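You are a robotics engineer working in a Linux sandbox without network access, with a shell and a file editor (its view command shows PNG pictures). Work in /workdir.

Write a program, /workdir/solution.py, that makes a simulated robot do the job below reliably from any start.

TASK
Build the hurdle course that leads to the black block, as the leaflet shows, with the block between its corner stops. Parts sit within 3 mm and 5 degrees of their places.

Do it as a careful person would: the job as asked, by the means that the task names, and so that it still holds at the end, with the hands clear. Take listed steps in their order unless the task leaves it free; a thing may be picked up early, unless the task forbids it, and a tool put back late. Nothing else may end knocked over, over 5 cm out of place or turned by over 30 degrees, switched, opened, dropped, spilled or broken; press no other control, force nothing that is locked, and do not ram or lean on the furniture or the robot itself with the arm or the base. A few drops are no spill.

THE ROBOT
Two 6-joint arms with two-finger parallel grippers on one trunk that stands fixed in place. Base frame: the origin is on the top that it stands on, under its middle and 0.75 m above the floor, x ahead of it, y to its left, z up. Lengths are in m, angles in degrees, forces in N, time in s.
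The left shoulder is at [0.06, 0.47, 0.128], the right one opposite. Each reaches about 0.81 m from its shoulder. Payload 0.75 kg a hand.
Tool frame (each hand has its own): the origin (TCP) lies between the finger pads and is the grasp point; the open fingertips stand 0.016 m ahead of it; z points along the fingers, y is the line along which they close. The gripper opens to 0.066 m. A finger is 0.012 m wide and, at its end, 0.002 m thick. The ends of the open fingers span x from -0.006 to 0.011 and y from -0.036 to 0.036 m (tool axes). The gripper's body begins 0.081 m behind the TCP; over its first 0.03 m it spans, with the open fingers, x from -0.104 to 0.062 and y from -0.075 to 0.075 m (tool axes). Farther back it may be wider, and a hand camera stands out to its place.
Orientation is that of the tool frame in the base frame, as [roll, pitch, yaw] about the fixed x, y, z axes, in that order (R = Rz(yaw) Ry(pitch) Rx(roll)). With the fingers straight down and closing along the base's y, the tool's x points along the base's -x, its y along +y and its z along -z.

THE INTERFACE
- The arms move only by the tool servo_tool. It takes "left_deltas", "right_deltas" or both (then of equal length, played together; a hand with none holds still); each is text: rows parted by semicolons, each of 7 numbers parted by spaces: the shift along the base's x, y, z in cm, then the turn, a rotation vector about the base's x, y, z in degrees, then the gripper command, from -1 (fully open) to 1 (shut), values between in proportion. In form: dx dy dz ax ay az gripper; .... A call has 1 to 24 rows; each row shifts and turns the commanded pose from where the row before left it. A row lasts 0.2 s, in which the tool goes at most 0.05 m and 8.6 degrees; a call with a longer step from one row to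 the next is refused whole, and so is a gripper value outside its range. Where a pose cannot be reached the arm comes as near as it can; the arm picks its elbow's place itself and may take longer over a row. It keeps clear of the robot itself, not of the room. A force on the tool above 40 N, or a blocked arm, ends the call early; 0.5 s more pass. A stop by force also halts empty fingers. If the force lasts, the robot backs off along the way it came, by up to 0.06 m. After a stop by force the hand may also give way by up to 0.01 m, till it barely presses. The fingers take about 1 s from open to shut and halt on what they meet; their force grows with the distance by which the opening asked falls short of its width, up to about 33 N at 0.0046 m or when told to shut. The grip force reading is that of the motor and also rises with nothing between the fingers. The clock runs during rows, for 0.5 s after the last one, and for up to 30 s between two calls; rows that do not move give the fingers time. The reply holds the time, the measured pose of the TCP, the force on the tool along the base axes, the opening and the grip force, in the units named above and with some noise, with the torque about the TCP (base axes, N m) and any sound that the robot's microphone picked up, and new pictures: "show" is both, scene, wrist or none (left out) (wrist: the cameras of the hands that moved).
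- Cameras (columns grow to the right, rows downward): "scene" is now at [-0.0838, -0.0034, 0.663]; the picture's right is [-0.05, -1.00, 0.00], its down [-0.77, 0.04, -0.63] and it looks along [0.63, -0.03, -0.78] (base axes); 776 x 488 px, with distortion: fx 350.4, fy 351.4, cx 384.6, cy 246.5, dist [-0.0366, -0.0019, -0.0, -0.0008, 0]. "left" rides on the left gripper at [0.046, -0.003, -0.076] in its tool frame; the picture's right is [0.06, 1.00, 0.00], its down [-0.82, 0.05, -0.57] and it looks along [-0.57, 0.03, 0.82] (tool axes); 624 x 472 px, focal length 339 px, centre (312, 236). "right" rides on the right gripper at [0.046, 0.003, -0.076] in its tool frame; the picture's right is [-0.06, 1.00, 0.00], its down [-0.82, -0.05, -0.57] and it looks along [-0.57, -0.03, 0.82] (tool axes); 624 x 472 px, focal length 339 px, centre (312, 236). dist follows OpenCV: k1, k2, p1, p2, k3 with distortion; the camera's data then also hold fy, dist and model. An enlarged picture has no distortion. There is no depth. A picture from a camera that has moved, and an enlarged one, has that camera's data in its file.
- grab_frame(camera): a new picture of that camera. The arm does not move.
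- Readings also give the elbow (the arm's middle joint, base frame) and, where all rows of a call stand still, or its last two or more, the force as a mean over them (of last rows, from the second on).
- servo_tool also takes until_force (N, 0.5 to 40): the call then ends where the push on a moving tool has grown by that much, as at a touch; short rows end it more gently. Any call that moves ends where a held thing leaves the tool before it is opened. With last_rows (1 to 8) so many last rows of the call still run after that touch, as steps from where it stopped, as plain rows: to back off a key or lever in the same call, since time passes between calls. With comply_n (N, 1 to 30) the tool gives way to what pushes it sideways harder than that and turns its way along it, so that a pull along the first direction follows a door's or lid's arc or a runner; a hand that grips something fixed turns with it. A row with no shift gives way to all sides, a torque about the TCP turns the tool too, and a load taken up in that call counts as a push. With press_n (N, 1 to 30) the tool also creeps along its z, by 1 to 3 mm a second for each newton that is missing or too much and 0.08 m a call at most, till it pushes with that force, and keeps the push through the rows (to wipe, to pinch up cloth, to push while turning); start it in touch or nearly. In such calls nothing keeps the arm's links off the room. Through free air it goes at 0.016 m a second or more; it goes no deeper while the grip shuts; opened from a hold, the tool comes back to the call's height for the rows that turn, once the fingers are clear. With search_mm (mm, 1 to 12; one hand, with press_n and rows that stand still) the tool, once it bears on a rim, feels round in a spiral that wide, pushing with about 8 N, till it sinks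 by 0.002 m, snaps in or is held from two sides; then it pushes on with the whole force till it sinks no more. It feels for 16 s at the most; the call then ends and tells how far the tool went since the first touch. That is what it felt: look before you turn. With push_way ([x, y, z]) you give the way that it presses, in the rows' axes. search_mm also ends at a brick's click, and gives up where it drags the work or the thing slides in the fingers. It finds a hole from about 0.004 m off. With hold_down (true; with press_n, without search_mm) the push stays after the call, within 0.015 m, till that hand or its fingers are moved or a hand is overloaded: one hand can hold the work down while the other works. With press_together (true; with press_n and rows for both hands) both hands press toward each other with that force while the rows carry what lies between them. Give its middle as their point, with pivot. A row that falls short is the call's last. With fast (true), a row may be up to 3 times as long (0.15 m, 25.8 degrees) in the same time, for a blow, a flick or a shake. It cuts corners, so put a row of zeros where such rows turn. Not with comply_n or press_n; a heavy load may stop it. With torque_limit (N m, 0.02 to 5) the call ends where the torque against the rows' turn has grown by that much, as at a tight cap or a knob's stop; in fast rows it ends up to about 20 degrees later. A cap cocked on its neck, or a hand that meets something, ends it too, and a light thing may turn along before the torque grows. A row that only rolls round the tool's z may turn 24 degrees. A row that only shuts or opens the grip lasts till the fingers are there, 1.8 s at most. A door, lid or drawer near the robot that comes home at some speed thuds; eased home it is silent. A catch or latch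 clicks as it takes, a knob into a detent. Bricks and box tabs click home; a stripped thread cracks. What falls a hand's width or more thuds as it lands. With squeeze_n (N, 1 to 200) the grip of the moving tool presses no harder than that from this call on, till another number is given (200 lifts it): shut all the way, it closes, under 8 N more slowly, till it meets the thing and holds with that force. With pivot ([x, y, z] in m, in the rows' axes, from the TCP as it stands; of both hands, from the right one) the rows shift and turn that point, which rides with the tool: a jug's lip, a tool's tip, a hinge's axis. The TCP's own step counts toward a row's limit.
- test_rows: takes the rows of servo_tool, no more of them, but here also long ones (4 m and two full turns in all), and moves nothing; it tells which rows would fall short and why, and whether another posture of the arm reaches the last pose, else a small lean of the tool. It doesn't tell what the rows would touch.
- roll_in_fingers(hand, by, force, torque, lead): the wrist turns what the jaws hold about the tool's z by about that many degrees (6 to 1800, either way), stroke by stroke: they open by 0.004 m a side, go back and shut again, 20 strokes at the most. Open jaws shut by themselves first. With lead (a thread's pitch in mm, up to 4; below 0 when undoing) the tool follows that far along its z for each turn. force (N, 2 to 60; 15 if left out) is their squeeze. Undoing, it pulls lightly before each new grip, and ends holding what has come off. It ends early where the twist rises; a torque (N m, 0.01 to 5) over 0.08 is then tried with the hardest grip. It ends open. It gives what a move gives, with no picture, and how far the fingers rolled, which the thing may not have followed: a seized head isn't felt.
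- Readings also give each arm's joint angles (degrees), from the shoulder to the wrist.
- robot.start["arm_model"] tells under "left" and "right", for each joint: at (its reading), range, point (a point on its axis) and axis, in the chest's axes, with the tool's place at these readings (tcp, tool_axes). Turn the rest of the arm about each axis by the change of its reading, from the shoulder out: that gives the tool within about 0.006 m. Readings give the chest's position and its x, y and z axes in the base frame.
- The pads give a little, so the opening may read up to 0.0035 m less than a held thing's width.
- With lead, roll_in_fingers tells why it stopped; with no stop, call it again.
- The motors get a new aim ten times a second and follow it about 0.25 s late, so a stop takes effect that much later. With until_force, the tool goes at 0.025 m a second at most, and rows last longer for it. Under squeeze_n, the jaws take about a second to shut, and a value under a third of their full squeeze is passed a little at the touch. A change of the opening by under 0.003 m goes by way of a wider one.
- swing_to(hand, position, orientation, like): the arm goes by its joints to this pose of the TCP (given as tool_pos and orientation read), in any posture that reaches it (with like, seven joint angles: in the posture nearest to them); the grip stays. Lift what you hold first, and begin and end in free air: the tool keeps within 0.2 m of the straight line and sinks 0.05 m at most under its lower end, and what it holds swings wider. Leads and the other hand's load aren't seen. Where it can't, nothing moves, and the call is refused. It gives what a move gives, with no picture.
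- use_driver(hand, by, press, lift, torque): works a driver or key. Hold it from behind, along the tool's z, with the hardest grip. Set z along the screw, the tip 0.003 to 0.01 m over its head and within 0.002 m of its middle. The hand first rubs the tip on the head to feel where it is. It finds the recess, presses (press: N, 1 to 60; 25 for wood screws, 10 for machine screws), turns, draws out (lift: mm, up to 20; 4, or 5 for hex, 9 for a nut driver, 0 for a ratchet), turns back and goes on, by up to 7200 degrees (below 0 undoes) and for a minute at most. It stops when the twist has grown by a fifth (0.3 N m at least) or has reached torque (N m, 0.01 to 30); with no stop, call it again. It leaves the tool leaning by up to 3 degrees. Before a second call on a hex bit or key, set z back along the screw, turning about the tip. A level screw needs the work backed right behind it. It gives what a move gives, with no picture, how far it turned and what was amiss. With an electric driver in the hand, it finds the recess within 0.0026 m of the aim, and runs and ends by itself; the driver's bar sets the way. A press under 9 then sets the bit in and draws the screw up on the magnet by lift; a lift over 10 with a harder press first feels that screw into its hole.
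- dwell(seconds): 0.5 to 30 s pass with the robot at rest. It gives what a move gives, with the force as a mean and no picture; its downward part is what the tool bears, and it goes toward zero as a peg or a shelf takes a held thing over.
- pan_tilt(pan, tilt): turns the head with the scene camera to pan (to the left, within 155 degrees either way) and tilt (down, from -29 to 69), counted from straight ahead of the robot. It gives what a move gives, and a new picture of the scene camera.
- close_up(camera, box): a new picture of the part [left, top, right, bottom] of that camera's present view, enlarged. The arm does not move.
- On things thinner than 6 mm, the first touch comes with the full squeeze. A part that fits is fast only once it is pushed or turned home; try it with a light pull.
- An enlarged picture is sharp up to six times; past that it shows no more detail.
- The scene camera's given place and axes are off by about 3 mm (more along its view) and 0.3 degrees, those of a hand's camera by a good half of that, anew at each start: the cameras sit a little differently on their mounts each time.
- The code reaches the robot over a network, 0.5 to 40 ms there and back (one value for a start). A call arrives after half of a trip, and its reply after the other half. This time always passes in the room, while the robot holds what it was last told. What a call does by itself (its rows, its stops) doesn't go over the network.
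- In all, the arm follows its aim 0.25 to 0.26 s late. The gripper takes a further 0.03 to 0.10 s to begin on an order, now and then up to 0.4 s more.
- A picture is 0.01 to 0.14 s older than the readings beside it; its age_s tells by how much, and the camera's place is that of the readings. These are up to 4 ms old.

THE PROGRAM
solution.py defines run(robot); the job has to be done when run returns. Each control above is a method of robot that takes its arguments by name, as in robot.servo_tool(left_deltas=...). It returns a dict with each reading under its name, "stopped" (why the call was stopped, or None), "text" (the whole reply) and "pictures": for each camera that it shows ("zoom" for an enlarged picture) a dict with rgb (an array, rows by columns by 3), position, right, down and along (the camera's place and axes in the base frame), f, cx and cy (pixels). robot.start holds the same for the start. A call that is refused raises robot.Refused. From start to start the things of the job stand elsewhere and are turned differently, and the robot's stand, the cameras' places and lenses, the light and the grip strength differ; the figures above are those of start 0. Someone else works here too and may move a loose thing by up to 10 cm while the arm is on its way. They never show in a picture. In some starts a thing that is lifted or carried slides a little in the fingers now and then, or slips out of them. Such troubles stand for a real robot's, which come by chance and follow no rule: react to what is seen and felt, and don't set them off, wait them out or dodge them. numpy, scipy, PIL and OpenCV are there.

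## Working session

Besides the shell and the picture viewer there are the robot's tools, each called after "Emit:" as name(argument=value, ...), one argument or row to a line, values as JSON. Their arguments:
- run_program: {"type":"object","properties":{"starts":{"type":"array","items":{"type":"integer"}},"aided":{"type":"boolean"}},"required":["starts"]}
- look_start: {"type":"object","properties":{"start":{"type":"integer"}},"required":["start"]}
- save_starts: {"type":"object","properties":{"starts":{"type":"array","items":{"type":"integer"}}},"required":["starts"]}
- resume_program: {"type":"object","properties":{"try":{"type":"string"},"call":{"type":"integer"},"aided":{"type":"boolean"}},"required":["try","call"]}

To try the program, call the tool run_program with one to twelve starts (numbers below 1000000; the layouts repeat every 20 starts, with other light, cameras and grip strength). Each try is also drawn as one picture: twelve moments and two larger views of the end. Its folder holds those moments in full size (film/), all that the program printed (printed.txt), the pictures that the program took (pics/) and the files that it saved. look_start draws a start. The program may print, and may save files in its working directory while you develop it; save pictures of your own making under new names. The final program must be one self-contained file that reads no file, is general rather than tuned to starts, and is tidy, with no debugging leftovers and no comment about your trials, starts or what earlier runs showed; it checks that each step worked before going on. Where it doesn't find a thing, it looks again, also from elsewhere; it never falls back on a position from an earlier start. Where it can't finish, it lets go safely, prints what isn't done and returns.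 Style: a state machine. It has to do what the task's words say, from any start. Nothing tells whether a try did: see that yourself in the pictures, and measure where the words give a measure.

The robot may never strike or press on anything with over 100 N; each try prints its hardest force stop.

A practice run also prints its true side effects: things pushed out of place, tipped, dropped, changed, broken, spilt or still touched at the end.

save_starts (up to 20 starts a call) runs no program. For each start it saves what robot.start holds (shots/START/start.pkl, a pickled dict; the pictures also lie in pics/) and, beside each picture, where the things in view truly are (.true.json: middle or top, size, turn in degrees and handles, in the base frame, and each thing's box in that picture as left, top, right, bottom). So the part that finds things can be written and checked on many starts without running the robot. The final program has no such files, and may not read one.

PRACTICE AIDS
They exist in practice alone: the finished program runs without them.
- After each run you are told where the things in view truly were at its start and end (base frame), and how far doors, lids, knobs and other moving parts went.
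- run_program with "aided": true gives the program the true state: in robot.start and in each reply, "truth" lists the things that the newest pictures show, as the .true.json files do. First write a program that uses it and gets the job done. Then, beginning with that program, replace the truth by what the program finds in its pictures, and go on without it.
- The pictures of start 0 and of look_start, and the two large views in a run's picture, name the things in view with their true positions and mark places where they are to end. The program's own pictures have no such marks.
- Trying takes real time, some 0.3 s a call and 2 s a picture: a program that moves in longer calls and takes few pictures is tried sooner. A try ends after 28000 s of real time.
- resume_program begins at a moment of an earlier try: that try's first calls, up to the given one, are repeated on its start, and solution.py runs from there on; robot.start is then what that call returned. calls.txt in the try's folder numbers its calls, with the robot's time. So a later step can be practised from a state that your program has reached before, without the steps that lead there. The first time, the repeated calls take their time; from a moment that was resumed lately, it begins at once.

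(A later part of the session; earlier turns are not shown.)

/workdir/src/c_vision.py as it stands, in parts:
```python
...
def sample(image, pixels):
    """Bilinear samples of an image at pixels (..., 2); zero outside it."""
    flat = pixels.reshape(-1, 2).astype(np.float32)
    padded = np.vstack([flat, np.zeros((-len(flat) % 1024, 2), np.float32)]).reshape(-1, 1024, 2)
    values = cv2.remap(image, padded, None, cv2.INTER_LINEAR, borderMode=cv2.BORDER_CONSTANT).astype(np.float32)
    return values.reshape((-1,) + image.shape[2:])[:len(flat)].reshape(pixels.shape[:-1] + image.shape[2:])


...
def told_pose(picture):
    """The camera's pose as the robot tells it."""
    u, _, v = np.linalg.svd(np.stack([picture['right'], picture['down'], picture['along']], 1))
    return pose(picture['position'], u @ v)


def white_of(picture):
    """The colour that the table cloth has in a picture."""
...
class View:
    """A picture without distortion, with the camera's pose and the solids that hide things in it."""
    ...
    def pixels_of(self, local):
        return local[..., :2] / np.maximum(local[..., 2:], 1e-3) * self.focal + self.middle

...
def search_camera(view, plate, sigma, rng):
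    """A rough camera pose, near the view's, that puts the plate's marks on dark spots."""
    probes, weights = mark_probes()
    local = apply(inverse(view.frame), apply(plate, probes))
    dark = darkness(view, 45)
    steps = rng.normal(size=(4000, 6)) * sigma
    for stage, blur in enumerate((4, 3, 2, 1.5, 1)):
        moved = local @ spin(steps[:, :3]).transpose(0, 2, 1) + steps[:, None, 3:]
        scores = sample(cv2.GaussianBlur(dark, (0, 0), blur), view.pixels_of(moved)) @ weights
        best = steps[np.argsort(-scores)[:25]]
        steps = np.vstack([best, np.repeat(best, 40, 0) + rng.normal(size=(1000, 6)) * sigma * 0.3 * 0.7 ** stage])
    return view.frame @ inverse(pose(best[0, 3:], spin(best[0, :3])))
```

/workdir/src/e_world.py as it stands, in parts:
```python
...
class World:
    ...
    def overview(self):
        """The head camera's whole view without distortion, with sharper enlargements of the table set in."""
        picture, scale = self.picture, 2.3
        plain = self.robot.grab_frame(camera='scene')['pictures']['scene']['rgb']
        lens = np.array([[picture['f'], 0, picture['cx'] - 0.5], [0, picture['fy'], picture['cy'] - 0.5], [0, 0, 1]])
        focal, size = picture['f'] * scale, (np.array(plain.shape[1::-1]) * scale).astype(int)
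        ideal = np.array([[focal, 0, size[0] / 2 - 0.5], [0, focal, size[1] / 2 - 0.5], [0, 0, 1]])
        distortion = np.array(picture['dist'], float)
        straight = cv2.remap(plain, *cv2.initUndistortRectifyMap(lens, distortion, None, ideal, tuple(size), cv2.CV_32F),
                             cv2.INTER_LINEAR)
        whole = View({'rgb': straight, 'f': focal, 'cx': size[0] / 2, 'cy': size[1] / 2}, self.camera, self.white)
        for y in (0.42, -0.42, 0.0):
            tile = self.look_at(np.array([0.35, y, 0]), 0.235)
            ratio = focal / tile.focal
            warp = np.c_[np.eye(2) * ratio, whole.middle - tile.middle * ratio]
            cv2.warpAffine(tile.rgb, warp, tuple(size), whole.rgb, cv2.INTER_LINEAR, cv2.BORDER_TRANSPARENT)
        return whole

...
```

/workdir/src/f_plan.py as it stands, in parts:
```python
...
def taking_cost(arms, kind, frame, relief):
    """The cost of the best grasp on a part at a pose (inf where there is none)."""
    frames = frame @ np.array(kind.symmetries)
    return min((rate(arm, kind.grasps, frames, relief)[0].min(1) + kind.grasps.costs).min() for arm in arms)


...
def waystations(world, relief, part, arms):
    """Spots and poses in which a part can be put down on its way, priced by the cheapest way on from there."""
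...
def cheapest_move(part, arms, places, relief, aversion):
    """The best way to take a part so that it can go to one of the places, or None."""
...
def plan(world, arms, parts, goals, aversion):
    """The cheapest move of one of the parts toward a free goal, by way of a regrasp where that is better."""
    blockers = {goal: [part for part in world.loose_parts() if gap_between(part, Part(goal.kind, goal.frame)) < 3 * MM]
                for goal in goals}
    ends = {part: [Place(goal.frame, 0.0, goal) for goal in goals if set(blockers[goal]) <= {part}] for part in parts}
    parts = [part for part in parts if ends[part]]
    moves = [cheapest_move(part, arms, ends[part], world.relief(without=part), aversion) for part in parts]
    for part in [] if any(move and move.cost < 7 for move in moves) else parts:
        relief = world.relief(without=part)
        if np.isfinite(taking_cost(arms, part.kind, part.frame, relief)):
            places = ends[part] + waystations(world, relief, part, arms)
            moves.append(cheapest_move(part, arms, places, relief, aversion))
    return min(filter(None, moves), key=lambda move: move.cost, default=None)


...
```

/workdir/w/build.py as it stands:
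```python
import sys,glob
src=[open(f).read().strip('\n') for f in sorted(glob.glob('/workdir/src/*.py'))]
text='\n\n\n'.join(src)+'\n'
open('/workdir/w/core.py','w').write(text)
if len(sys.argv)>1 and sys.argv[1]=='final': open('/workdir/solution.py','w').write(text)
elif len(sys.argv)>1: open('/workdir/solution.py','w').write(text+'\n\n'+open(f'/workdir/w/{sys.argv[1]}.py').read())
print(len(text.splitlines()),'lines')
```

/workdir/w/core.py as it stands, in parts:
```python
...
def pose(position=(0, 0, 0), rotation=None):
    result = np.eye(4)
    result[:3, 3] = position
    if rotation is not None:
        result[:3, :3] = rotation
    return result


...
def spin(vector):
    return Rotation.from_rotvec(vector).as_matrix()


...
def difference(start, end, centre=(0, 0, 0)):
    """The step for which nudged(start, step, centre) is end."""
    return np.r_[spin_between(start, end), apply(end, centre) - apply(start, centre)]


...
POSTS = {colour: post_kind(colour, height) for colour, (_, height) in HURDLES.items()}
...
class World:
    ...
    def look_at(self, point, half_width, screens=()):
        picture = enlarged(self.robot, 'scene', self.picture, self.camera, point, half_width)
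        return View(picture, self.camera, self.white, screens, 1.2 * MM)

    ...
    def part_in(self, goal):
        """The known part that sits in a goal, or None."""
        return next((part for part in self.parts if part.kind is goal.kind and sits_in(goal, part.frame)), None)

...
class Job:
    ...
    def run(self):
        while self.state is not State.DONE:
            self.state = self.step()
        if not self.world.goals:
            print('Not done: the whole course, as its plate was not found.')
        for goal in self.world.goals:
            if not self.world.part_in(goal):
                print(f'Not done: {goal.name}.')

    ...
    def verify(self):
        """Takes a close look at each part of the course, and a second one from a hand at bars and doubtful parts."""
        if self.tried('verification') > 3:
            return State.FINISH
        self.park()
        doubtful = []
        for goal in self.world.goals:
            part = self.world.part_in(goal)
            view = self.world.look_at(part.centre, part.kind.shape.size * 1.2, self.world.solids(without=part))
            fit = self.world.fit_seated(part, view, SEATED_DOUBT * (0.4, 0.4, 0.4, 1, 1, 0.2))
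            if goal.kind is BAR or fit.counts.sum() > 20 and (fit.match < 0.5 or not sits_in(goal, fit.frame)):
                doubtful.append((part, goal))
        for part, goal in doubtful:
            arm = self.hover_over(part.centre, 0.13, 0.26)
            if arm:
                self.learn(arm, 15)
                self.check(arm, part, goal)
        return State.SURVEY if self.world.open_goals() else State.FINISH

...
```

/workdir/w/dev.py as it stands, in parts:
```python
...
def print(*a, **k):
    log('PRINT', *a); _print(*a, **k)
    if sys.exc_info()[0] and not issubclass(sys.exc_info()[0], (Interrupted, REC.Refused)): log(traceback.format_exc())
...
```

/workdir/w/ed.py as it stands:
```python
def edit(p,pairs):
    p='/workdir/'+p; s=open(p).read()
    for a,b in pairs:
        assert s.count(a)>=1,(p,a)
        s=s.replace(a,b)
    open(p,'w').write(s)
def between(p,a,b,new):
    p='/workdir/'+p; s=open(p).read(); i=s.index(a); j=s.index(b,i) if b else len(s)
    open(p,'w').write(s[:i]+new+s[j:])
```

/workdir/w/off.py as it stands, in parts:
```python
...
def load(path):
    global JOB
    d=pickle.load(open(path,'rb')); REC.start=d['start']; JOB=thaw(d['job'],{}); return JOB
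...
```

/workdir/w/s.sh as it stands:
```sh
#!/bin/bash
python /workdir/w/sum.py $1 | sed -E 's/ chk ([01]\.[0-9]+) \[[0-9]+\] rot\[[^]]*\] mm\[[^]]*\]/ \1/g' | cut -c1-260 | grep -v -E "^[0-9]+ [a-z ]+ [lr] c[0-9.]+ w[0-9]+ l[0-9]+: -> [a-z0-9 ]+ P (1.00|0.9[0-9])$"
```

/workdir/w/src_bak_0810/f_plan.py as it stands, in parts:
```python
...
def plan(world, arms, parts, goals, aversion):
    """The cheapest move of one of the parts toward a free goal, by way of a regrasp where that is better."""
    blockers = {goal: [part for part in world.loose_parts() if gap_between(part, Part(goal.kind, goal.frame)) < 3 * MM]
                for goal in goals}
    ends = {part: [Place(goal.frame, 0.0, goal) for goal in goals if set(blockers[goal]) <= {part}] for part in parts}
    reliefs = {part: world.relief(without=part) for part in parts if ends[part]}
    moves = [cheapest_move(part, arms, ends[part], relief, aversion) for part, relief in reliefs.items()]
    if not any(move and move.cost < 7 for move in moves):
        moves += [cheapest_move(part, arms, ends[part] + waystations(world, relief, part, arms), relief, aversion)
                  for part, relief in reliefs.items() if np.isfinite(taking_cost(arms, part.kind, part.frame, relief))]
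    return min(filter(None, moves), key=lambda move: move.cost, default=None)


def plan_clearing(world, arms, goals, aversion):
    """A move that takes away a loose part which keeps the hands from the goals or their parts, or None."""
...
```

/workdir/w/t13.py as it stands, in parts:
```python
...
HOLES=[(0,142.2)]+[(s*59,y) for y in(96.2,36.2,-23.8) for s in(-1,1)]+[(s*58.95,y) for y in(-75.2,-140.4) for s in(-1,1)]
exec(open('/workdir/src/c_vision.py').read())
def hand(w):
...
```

```bash
cd /workdir && python - <<'E'
import sys
sys.path.insert(0,'/workdir/w')
from ed import *
edit('src/e_world.py',[
("""        distortion = np.array(picture['dist'], float)
        straight = cv2.remap(plain, *cv2.initUndistortRectifyMap(lens, distortion, None, ideal, tuple(size), cv2.CV_32F),
                             cv2.INTER_LINEAR)
""","""        undistortion = lens, np.array(picture['dist'], float), None, ideal, tuple(size), cv2.CV_32FC1
        straight = cv2.remap(plain, *cv2.initUndistortRectifyMap(*undistortion), cv2.INTER_LINEAR)
""")])
edit('src/f_plan.py',[
("""    for part in [] if any(move and move.cost < 7 for move in moves) else parts:
        relief = world.relief(without=part)
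        if np.isfinite(taking_cost(arms, part.kind, part.frame, relief)):
            places = ends[part] + waystations(world, relief, part, arms)
            moves.append(cheapest_move(part, arms, places, relief, aversion))
""","""    if not any(move and move.cost < 7 for move in moves):
        for part in parts:
            relief = world.relief(without=part)
            if np.isfinite(taking_cost(arms, part.kind, part.frame, relief)):
                places = ends[part] + waystations(world, relief, part, arms)
                moves.append(cheapest_move(part, arms, places, relief, aversion))
""")])
E
awk 'length>120 {print FILENAME": "FNR}' src/*.py; echo '{"moves":0,"mem":1,"save":0}' > w/cfg.json; python w/build.py dev
```

```text
2386 lines
```

Emit:
run_program(
  starts=[147,151],
)

```text
start 147: the program ran to its end; ended at 1119 s after 748 calls; force stops 0; side effects: none; picture: runs/032_start147/film.png
truly, at the start (base frame, m): corner stop middle [0.418, -0.193, 0.023], turned -90.0 degrees; corner stop middle [0.418, -0.256, 0.023], turned -90.0 degrees; corner stop middle [0.418, -0.32, 0.023], turned -90.0 degrees; corner stop middle [0.459, -0.436, 0.007], turned -89.0 degrees; block middle [0.438, -0.044, 0.038], turned 116.0 degrees; hurdle post middle [0.41, 0.465, 0.067], turned -90.0 degrees; hurdle post middle [0.34, 0.465, 0.067], turned -90.0 degrees; striped bar middle [0.195, -0.171, 0.014], turned 128.0 degrees; hurdle post middle [0.41, 0.38, 0.053], turned -90.0 degrees; hurdle post middle [0.34, 0.38, 0.053], turned -90.0 degrees; striped bar middle [0.301, -0.476, 0.006], turned 130.0 degrees; hurdle post middle [0.451, 0.145, 0.03], turned -90.0 degrees; hurdle post middle [0.262, 0.527, 0.03], turned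 -30.0 degrees; striped bar middle [0.476, -0.299, 0.006], turned -2.0 degrees; start cone middle [0.329, -0.336, 0.031], turned -112.0 degrees; drink bottle cap middle [0.581, -0.414, 0.228], turned -65.0 degrees
truly, at the end (base frame, m): corner stop middle [0.331, -0.033, 0.021], turned -180.0 degrees; corner stop middle [0.229, -0.034, 0.021], turned -90.0 degrees; corner stop middle [0.229, -0.083, 0.021], turned 1.0 degrees; corner stop middle [0.331, -0.082, 0.021], turned 90.0 degrees; block middle [0.28, -0.059, 0.056], turned -90.0 degrees; hurdle post middle [0.221, 0.026, 0.065], turned -90.0 degrees; hurdle post middle [0.339, 0.026, 0.065], turned -90.0 degrees; striped bar middle [0.28, 0.146, 0.068], turned 90.0 degrees; hurdle post middle [0.339, 0.086, 0.051], turned -90.0 degrees; hurdle post middle [0.221, 0.086, 0.051], turned -90.0 degrees; striped bar middle [0.28, 0.086, 0.096], turned 90.0 degrees; hurdle post middle [0.221, 0.146, 0.037], turned -90.0 degrees; hurdle post middle [0.339, 0.146, 0.037], turned -90.0 degrees; striped bar middle [0.28, 0.026, 0.124], turned -90.0 degrees; start cone middle [0.28, 0.192, 0.03], turned 90.0 degrees
truly, parts that move: cardboard flap turns from 0 (shut) to 150 (open) degrees: -0 at the start, -0 to -0 on the way, -0 at the end
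The bar is not where it was.
The far yellow post does not sit right.

start 151: the program ran to its end; ended at 1051 s after 724 calls; force stops 0; side effects: none; picture: runs/032_start151/film.png
truly, at the start (base frame, m): corner stop middle [0.468, -0.193, 0.023], turned -90.0 degrees; corner stop middle [0.468, -0.256, 0.023], turned -90.0 degrees; corner stop middle [0.468, -0.32, 0.023], turned -90.0 degrees; block middle [0.493, 0.078, 0.038], turned -94.0 degrees; hurdle post middle [0.44, 0.48, 0.067], turned -86.0 degrees; hurdle post middle [0.37, 0.474, 0.067], turned -85.0 degrees; striped bar middle [0.331, -0.335, 0.014], turned -88.0 degrees; hurdle post middle [0.447, 0.395, 0.053], turned -86.0 degrees; hurdle post middle [0.377, 0.389, 0.053], turned -85.0 degrees; striped bar middle [0.315, -0.44, 0.012], turned -176.0 degrees; hurdle post middle [0.292, 0.445, 0.038], turned -60.0 degrees; hurdle post middle [0.506, 0.215, 0.03], turned 180.0 degrees; striped bar middle [0.53, -0.306, 0.006], turned -174.0 degrees; start cone middle [0.244, -0.287, 0.031], turned 85.0 degrees; course plate middle [0.33, 0.05, 0.009], turned -90.0 degrees; course parts board middle [0.362, 0.388, 0.01], turned -85.0 degrees
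truly, at the end (base frame, m): corner stop middle [0.279, -0.033, 0.021], turned -91.0 degrees; corner stop middle [0.381, -0.083, 0.021], turned 90.0 degrees; corner stop middle [0.279, -0.082, 0.021], turned 1.0 degrees; corner stop middle [0.381, -0.033, 0.021], turned 179.0 degrees; block middle [0.33, -0.058, 0.056], turned -90.0 degrees; hurdle post middle [0.271, 0.026, 0.065], turned -89.0 degrees; hurdle post middle [0.389, 0.026, 0.065], turned -90.0 degrees; striped bar middle [0.331, 0.146, 0.068], turned -90.0 degrees; hurdle post middle [0.389, 0.086, 0.051], turned -90.0 degrees; hurdle post middle [0.271, 0.086, 0.051], turned -90.0 degrees; striped bar middle [0.331, 0.086, 0.096], turned -90.0 degrees; hurdle post middle [0.389, 0.146, 0.037], turned -90.0 degrees; hurdle post middle [0.271, 0.146, 0.037], turned 90.0 degrees; striped bar middle [0.331, 0.026, 0.124], turned 90.0 degrees; start cone middle [0.33, 0.192, 0.03], turned -89.0 degrees
truly, parts that move: cardboard flap turns from 0 (shut) to 150 (open) degrees: -0 at the start, -0 to -0 on the way, -0 at the end
Carry was interrupted: stopped in row 10 (left hand): the held thing left the tool; the commanded pose is now the measured one
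The bar is not where it was.
```

```bash
cd /workdir; for s in 147 151; do python -c "
import json
print({k:v for k,v in json.load(open('runs/032_start$s/mem.json')).items()})"; grep "== done" runs/032_start$s/log.txt | awk '{printf "%s ", $NF}'; echo; done;  bash w/s.sh 032 | grep -v "^   verify" | head -30; grep -n -A14 "does not sit right" runs/032_start147/log.txt | cut -c1-170
```

```text
{'overview': [221, 36, 3.327, 21], 'find_plate': [153, 38, 0.8, 1], 'find_fixtures': [162, 30, 2.309, 1], 'gather': [221, 31, 15.866, 20], 'survey': [221, 97, 26.576, 20], 'relief': [221, 15, 11.18, 262], 'viewing_poses': [221, 1, 7.051, 42], 'find_path': [221, 0, 1.901, 99], 'search_camera': [251, 59, 0.702, 5], 'remeasure': [221, 1, 26.105, 38], 'cheapest_move': [221, 0, 17.097, 49], 'plan': [221, 1, 32.816, 19], 'choose': [221, 1, 32.905, 21], 'inspect': [221, 0, 12.158, 19], 'measure_held': [221, 0, 17.721, 49], 'carry': [221, 15, 5.922, 16], 'free_spots': [220, 0, 0.056, 1], 'waystations': [221, 1, 19.148, 1], 'rss': [221, 164, 57], 'all': 251}
147 161 162 162 162 162 162 162 162 162 163 163 163 163 163 163 164 164 164 164 164 
{'overview': [222, 35, 3.254, 21], 'find_plate': [153, 38, 0.85, 1], 'find_fixtures': [162, 30, 2.28, 1], 'gather': [222, 30, 17.499, 20], 'survey': [222, 95, 28.048, 20], 'relief': [222, 17, 9.689, 229], 'viewing_poses': [222, 1, 4.507, 28], 'find_path': [222, 0, 1.53, 89], 'search_camera': [243, 52, 0.829, 6], 'remeasure': [222, 1, 27.419, 36], 'cheapest_move': [222, 1, 15.893, 48], 'plan': [222, 1, 35.077, 18], 'choose': [222, 1, 35.144, 19], 'inspect': [222, 0, 11.854, 18], 'measure_held': [222, 0, 12.668, 48], 'carry': [222, 17, 5.968, 17], 'free_spots': [221, 0, 0.06, 1], 'waystations': [222, 1, 21.608, 1], 'rss': [222, 165, 57], 'all': 243}
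146 162 162 162 163 163 163 163 163 163 163 164 164 164 164 164 164 164 164 
## 032_start147
 (remeasure@117 [0.58, 1.0])
478 start cone r c8.3 w26 l25: -> spot [  90. -160.   11.] lean 25
572 bar r c1.0 w12 l0: -> bar on the yellow posts lean 20 P P 0.88
619 bar r c2.1 w12 l0: re (remeasure@624 [0.0]) !!624 PRINT The bar is not where it was.
715 yellow post l c5.1 w18 l0: rechoose
## 032_start151
254 block l c2.3 w51 l30: !!265 STOPPED stopped in row 10 (left hand): the held thing left the tool; the commanded pose is now the measured on !!265 PRINT Carry was interrupted: stopped in row 10 (left hand): the held thing left the tool; the commanded pose i 
520 start cone r c8.3 w26 l25: -> spot [110.   0.  11.] lean 24
613 bar r c1.2 w12 l6: -> bar on the yellow posts lean 23 P 0.86
644 bar r c1.4 w12 l10: (remeasure@647 [0.0]) !!647 PRINT The bar is not where it was.
368:[ 684 1037] PRINT The far yellow post does not sit right.
369-[ 684 1037]   check far yellow post 0.63 [48] rot[-2.4  7.4 11. ] mm[8.3 1.8 8.5]
370-[ 687 1043]   sight 38 0.86 rot[0. 0. 0.] mm[-0.   0.1  0.1]
371-[ 687 1043]   learn left 38 0.86 before rot[0. 0. 0.] mm[-0.   0.1  0.1] after rot[0. 0. 0.] mm[-0.   0.1  0.1]
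372-[ 688 1044]   verify red 1.00 [93] rot[0.  0.1 0.1] mm[ 0.1  0.3 -0.5]
373-[ 688 1044]   check bar on the green posts 1.00 [93] rot[0.  0.1 0.1] mm[ 0.1  0.3 -0.5]
374-[ 694 1056]   sight 77 0.92 rot[-0.1 -0.  -0. ] mm[0.3 0.4 0.5]
375-[ 694 1056]   learn right 77 0.92 before rot[-0.1 -0.  -0. ] mm[0.3 0.4 0.5] after rot[-0.1  0.  -0. ] mm[0.2 0.4 0.5]
376-[ 695 1056]   verify red 0.98 [58] rot[-0.  -0.  -0.1] mm[ 0.2  0.1 -0.7]
377-[ 695 1056]   check bar on the yellow posts 0.98 [57] rot[-0.  -0.  -0.1] mm[ 0.2  0.1 -0.7]
378-[ 701 1070]   sight 64 0.91 rot[0.  0.  0.1] mm[-0.   0.  -0.1]
379-[ 701 1070]   learn left 64 0.91 before rot[0.  0.  0.1] mm[-0.   0.  -0.1] after rot[0.  0.  0.1] mm[ 0.  -0.  -0.1]
380-[ 702 1071]   verify red 1.00 [75] rot[0.  0.3 0.2] mm[-0.3  0.2 -0.4]
381-[ 702 1071]   check bar on the blue posts 1.00 [75] rot[0.  0.3 0.2] mm[-0.3  0.2 -0.4]
382-[ 702 1071] VERIFY -> SURVEY 
```

```bash
cd /workdir && sed -n 348,369p runs/032_start147/log.txt | cut -c1-150; sed -n 383,400p runs/032_start147/log.txt | cut -c1-170; ls runs/032_start147/dbg | tail -7; python - <<'E'
import cv2, glob, numpy as np
fs=[f for f in sorted(glob.glob('/workdir/runs/032_start147/dbg/*.jpg')) if f.split('/')[-1][:4] in ('0684',) or 'pre' in f and int(f.split('/')[-1][:4])>705]
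cv2.imwrite('/workdir/w/v.png', np.hstack([cv2.imread(f) for f in fs]))
E
```

```text
[ 665 1018] == done 15 known 15 anon 164
[ 665 1018] CHOOSE -> VERIFY bar right cost 0.8 w12 open 28 lean 10 at [ 490. -347.   19.]
[ 666 1019]   verify orange 0.92 [79] rot[ 0.2 -0.2  0.4] mm[-0.  -0.1 -0. ]
[ 667 1019]   verify orange 1.00 [36] rot[ 0.6  0.4 -0.1] mm[ 0.2  0.4 -0. ]
[ 668 1020]   verify orange 0.85 [73] rot[-1.4  0.  -0.3] mm[ 0.2 -0.1  0. ]
[ 669 1021]   verify orange 0.92 [93] rot[-0.2  0.2 -0.8] mm[-0.3 -0.3 -0. ]
[ 670 1022]   verify black 0.74 [115] rot[-0.2 -0.3  0.1] mm[-0.4 -0.7  0.1]
[ 671 1023]   verify blue 0.98 [60] rot[ 0.  -0.4 -0.1] mm[-0.3  0.3  0.1]
[ 672 1024]   verify blue 1.00 [70] rot[-0.1 -0.4 -0.4] mm[-0.1 -0.2  0.1]
[ 673 1025]   verify yellow 0.48 [48] rot[-0.1 -0.4 -0.7] mm[ 0.1 -0.2  0. ]
[ 674 1026]   verify yellow 0.98 [63] rot[-0.  -0.4 -0.4] mm[0.1 0.2 0. ]
[ 675 1026]   verify green 1.00 [50] rot[-0.  -0.5 -0. ] mm[ 0.1  0.3 -0. ]
[ 676 1027]   verify green 1.00 [61] rot[ 0.  -0.5  0.1] mm[ 0.4  0.1 -0.1]
[ 677 1028]   verify purple 1.00 [67] rot[-0.7  0.9  0.8] mm[ 0.  -0.2  0.1]
[ 678 1029]   verify red 0.97 [97] rot[ 0. -0.  0.] mm[-1.1  0.   0.3]
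[ 679 1030]   verify red 0.91 [99] rot[-0.  -0.1 -0.3] mm[-0.8 -0.   0.2]
[ 680 1030]   verify red 0.94 [98] rot[-0.  -0.1  0.2] mm[-1.3  0.1  0.2]
[ 683 1037]   sight 38 0.95 rot[ 0. -0.  0.] mm[-0.1 -0.1 -0. ]
[ 683 1037]   learn left 38 0.95 before rot[ 0. -0.  0.] mm[-0.1 -0.1 -0. ] after rot[ 0. -0.  0.] mm[-0.1 -0.1 -0. ]
[ 684 1037]   verify yellow 0.63 [76] rot[-2.4  7.4 11. ] mm[8.3 1.8 8.5]
[ 684 1037] PRINT The far yellow post does not sit right.
[ 684 1037]   check far yellow post 0.63 [48] rot[-2.4  7.4 11. ] mm[8.3 1.8 8.5]
[ 709 1082] SURVEY -> EXAMINE 
[ 713 1089]   remeasure yellow post True [0.53 0.48] [30 28] merits [1.62 1.61 1.57] rot[ 0.1 -0.1  0.4] mm[ 6.2  4.2 -3.5] 
[ 713 1089] EXAMINE -> EXAMINE 
[ 713 1089] EXAMINE -> CHOOSE 
[ 713 1089] == done 14 known 15 anon 164
[ 713 1089] CHOOSE -> SEARCH 
[ 715 1094]   remeasure yellow post True [0.84 0.57] [59 29] merits [2.02 2.01] rot[ 0.1 -0.1  0.7] mm[ 2.8 -1.8 -3.8] 
[ 715 1094] SEARCH -> EXAMINE 
[ 715 1094] EXAMINE -> CHOOSE 
[ 715 1094] == done 14 known 15 anon 164
[ 715 1094] CHOOSE -> INSPECT yellow post left cost 5.1 w18 open 34 lean 0 at [339.  88.  68.]
[ 718 1099]   remeasure yellow post True [1.   0.51] [40 24] merits [1.94 1.87] rot[-0.1  0.1 -1.2] mm[-1.8 -1.  -3.8] 
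[ 718 1099] INSPECT -> CHOOSE yellow post left cost 5.1 w18 open 34 lean 0 at [339.  88.  68.]
[ 718 1099] == done 15 known 15 anon 164
[ 718 1099] CHOOSE -> VERIFY yellow post left cost 5.1 w18 open 34 lean 0 at [339.  88.  68.]
[ 721 1105]   verify orange 0.92 [79] rot[ 0.3 -0.2  0.4] mm[-0.1 -0.1 -0. ]
[ 722 1106]   verify orange 1.00 [36] rot[ 0.5  0.4 -0.1] mm[ 0.2  0.4 -0. ]
[ 723 1107]   verify orange 0.85 [73] rot[-1.5 -0.1 -0.3] mm[ 0.2 -0.1  0. ]
0702_chk.jpg
0713_pre.jpg
0715_pre.jpg
0718_pre.jpg
0739_chk.jpg
0742_chk.jpg
0746_chk.jpg
```

View /workdir/w/v.png

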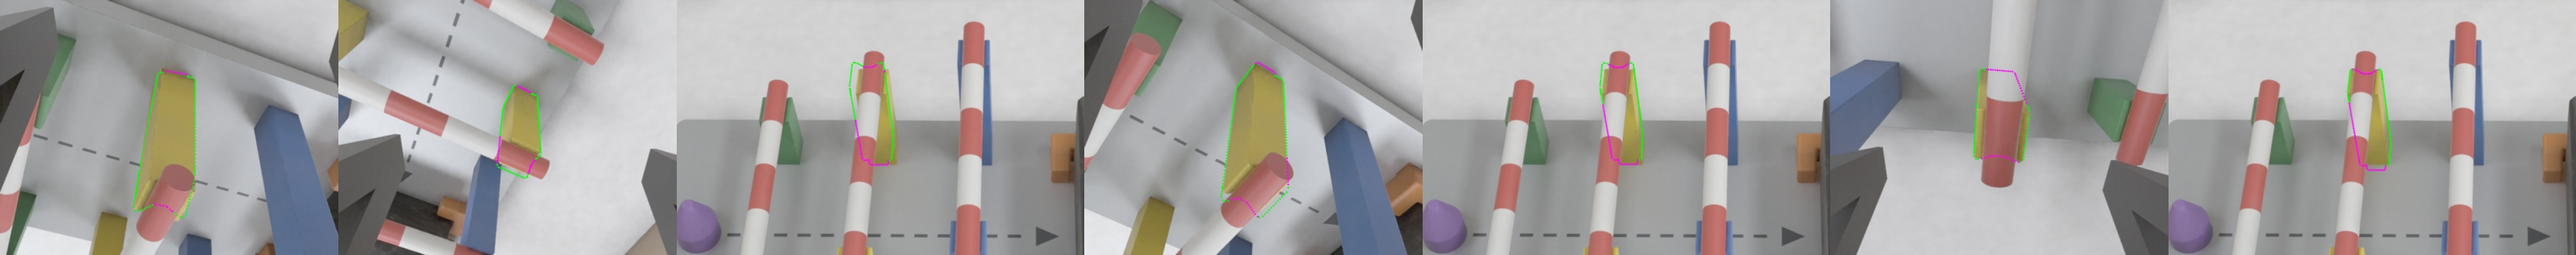

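```bash
cd /workdir && python - <<'E'
import sys
sys.path.insert(0,'/workdir/w')
from ed import *
edit('src/g_job.py',[
('''        """Takes a close look at each part of the course, and a second one from a hand at bars and doubtful parts."""
''','''        """Takes a close look at the parts of the course, and a second one from a hand at bars and doubtful parts.
        A bar that lies right vouches for the posts whose tops it hides."""
'''),
("""        for goal in self.world.goals:
            part = self.world.part_in(goal)
            view = self.world.look_at(""","""        for goal in (goal for goal in self.world.goals if goal.kind not in POSTS.values()):
            part = self.world.part_in(goal)
            view = self.world.look_at("""),
])
edit('src/c_vision.py',[
("""        moved = local @ spin(steps[:, :3]).transpose(0, 2, 1) + steps[:, None, 3:]
        scores = sample(cv2.GaussianBlur(dark, (0, 0), blur), view.pixels_of(moved)) @ weights
""","""        blurred = cv2.GaussianBlur(dark, (0, 0), blur)
        moved = (local @ spin(batch[:, :3]).swapaxes(1, 2) + batch[:, None, 3:] for batch in np.array_split(steps, 8))
        scores = np.concatenate([sample(blurred, view.pixels_of(points)) @ weights for points in moved])
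"""),
])
E
awk 'length>120 {print FILENAME": "FNR}' src/*.py; echo '{"moves":0}' > w/cfg.json; python w/build.py final; cat w/src_bak_0810/*.py > w/core_old.py; python - <<'E'
import sys, glob, cv2, json, numpy as np
sys.path.insert(0,'/workdir/w')
import core as N, core_old as O
f=sorted(glob.glob('/workdir/runs/032_start147/pics/*_left.png'))[2]
p=json.load(open(f[:-4]+'.json')); p['rgb']=cv2.imread(f)[...,::-1].copy(); w=O.white_of(p)
plate=N.pose((.28,.05,0))
r=[M.search_camera(M.View(p,M.told_pose(p),w),plate,np.repeat([.04,.01],3),np.random.default_rng(1)) for M in (O,N)]
print(abs(r[0]-r[1]).max(), N.difference(N.told_pose(p),r[1]).round(3))
E
md5sum solution.py; cp solution.py w/final_b.py
```

```text
2388 lines
0.0 [ 0.027 -0.015  0.044  0.007  0.004 -0.005]
d8246d33ab465fb939ceb9e7524a89bc  solution.py
```

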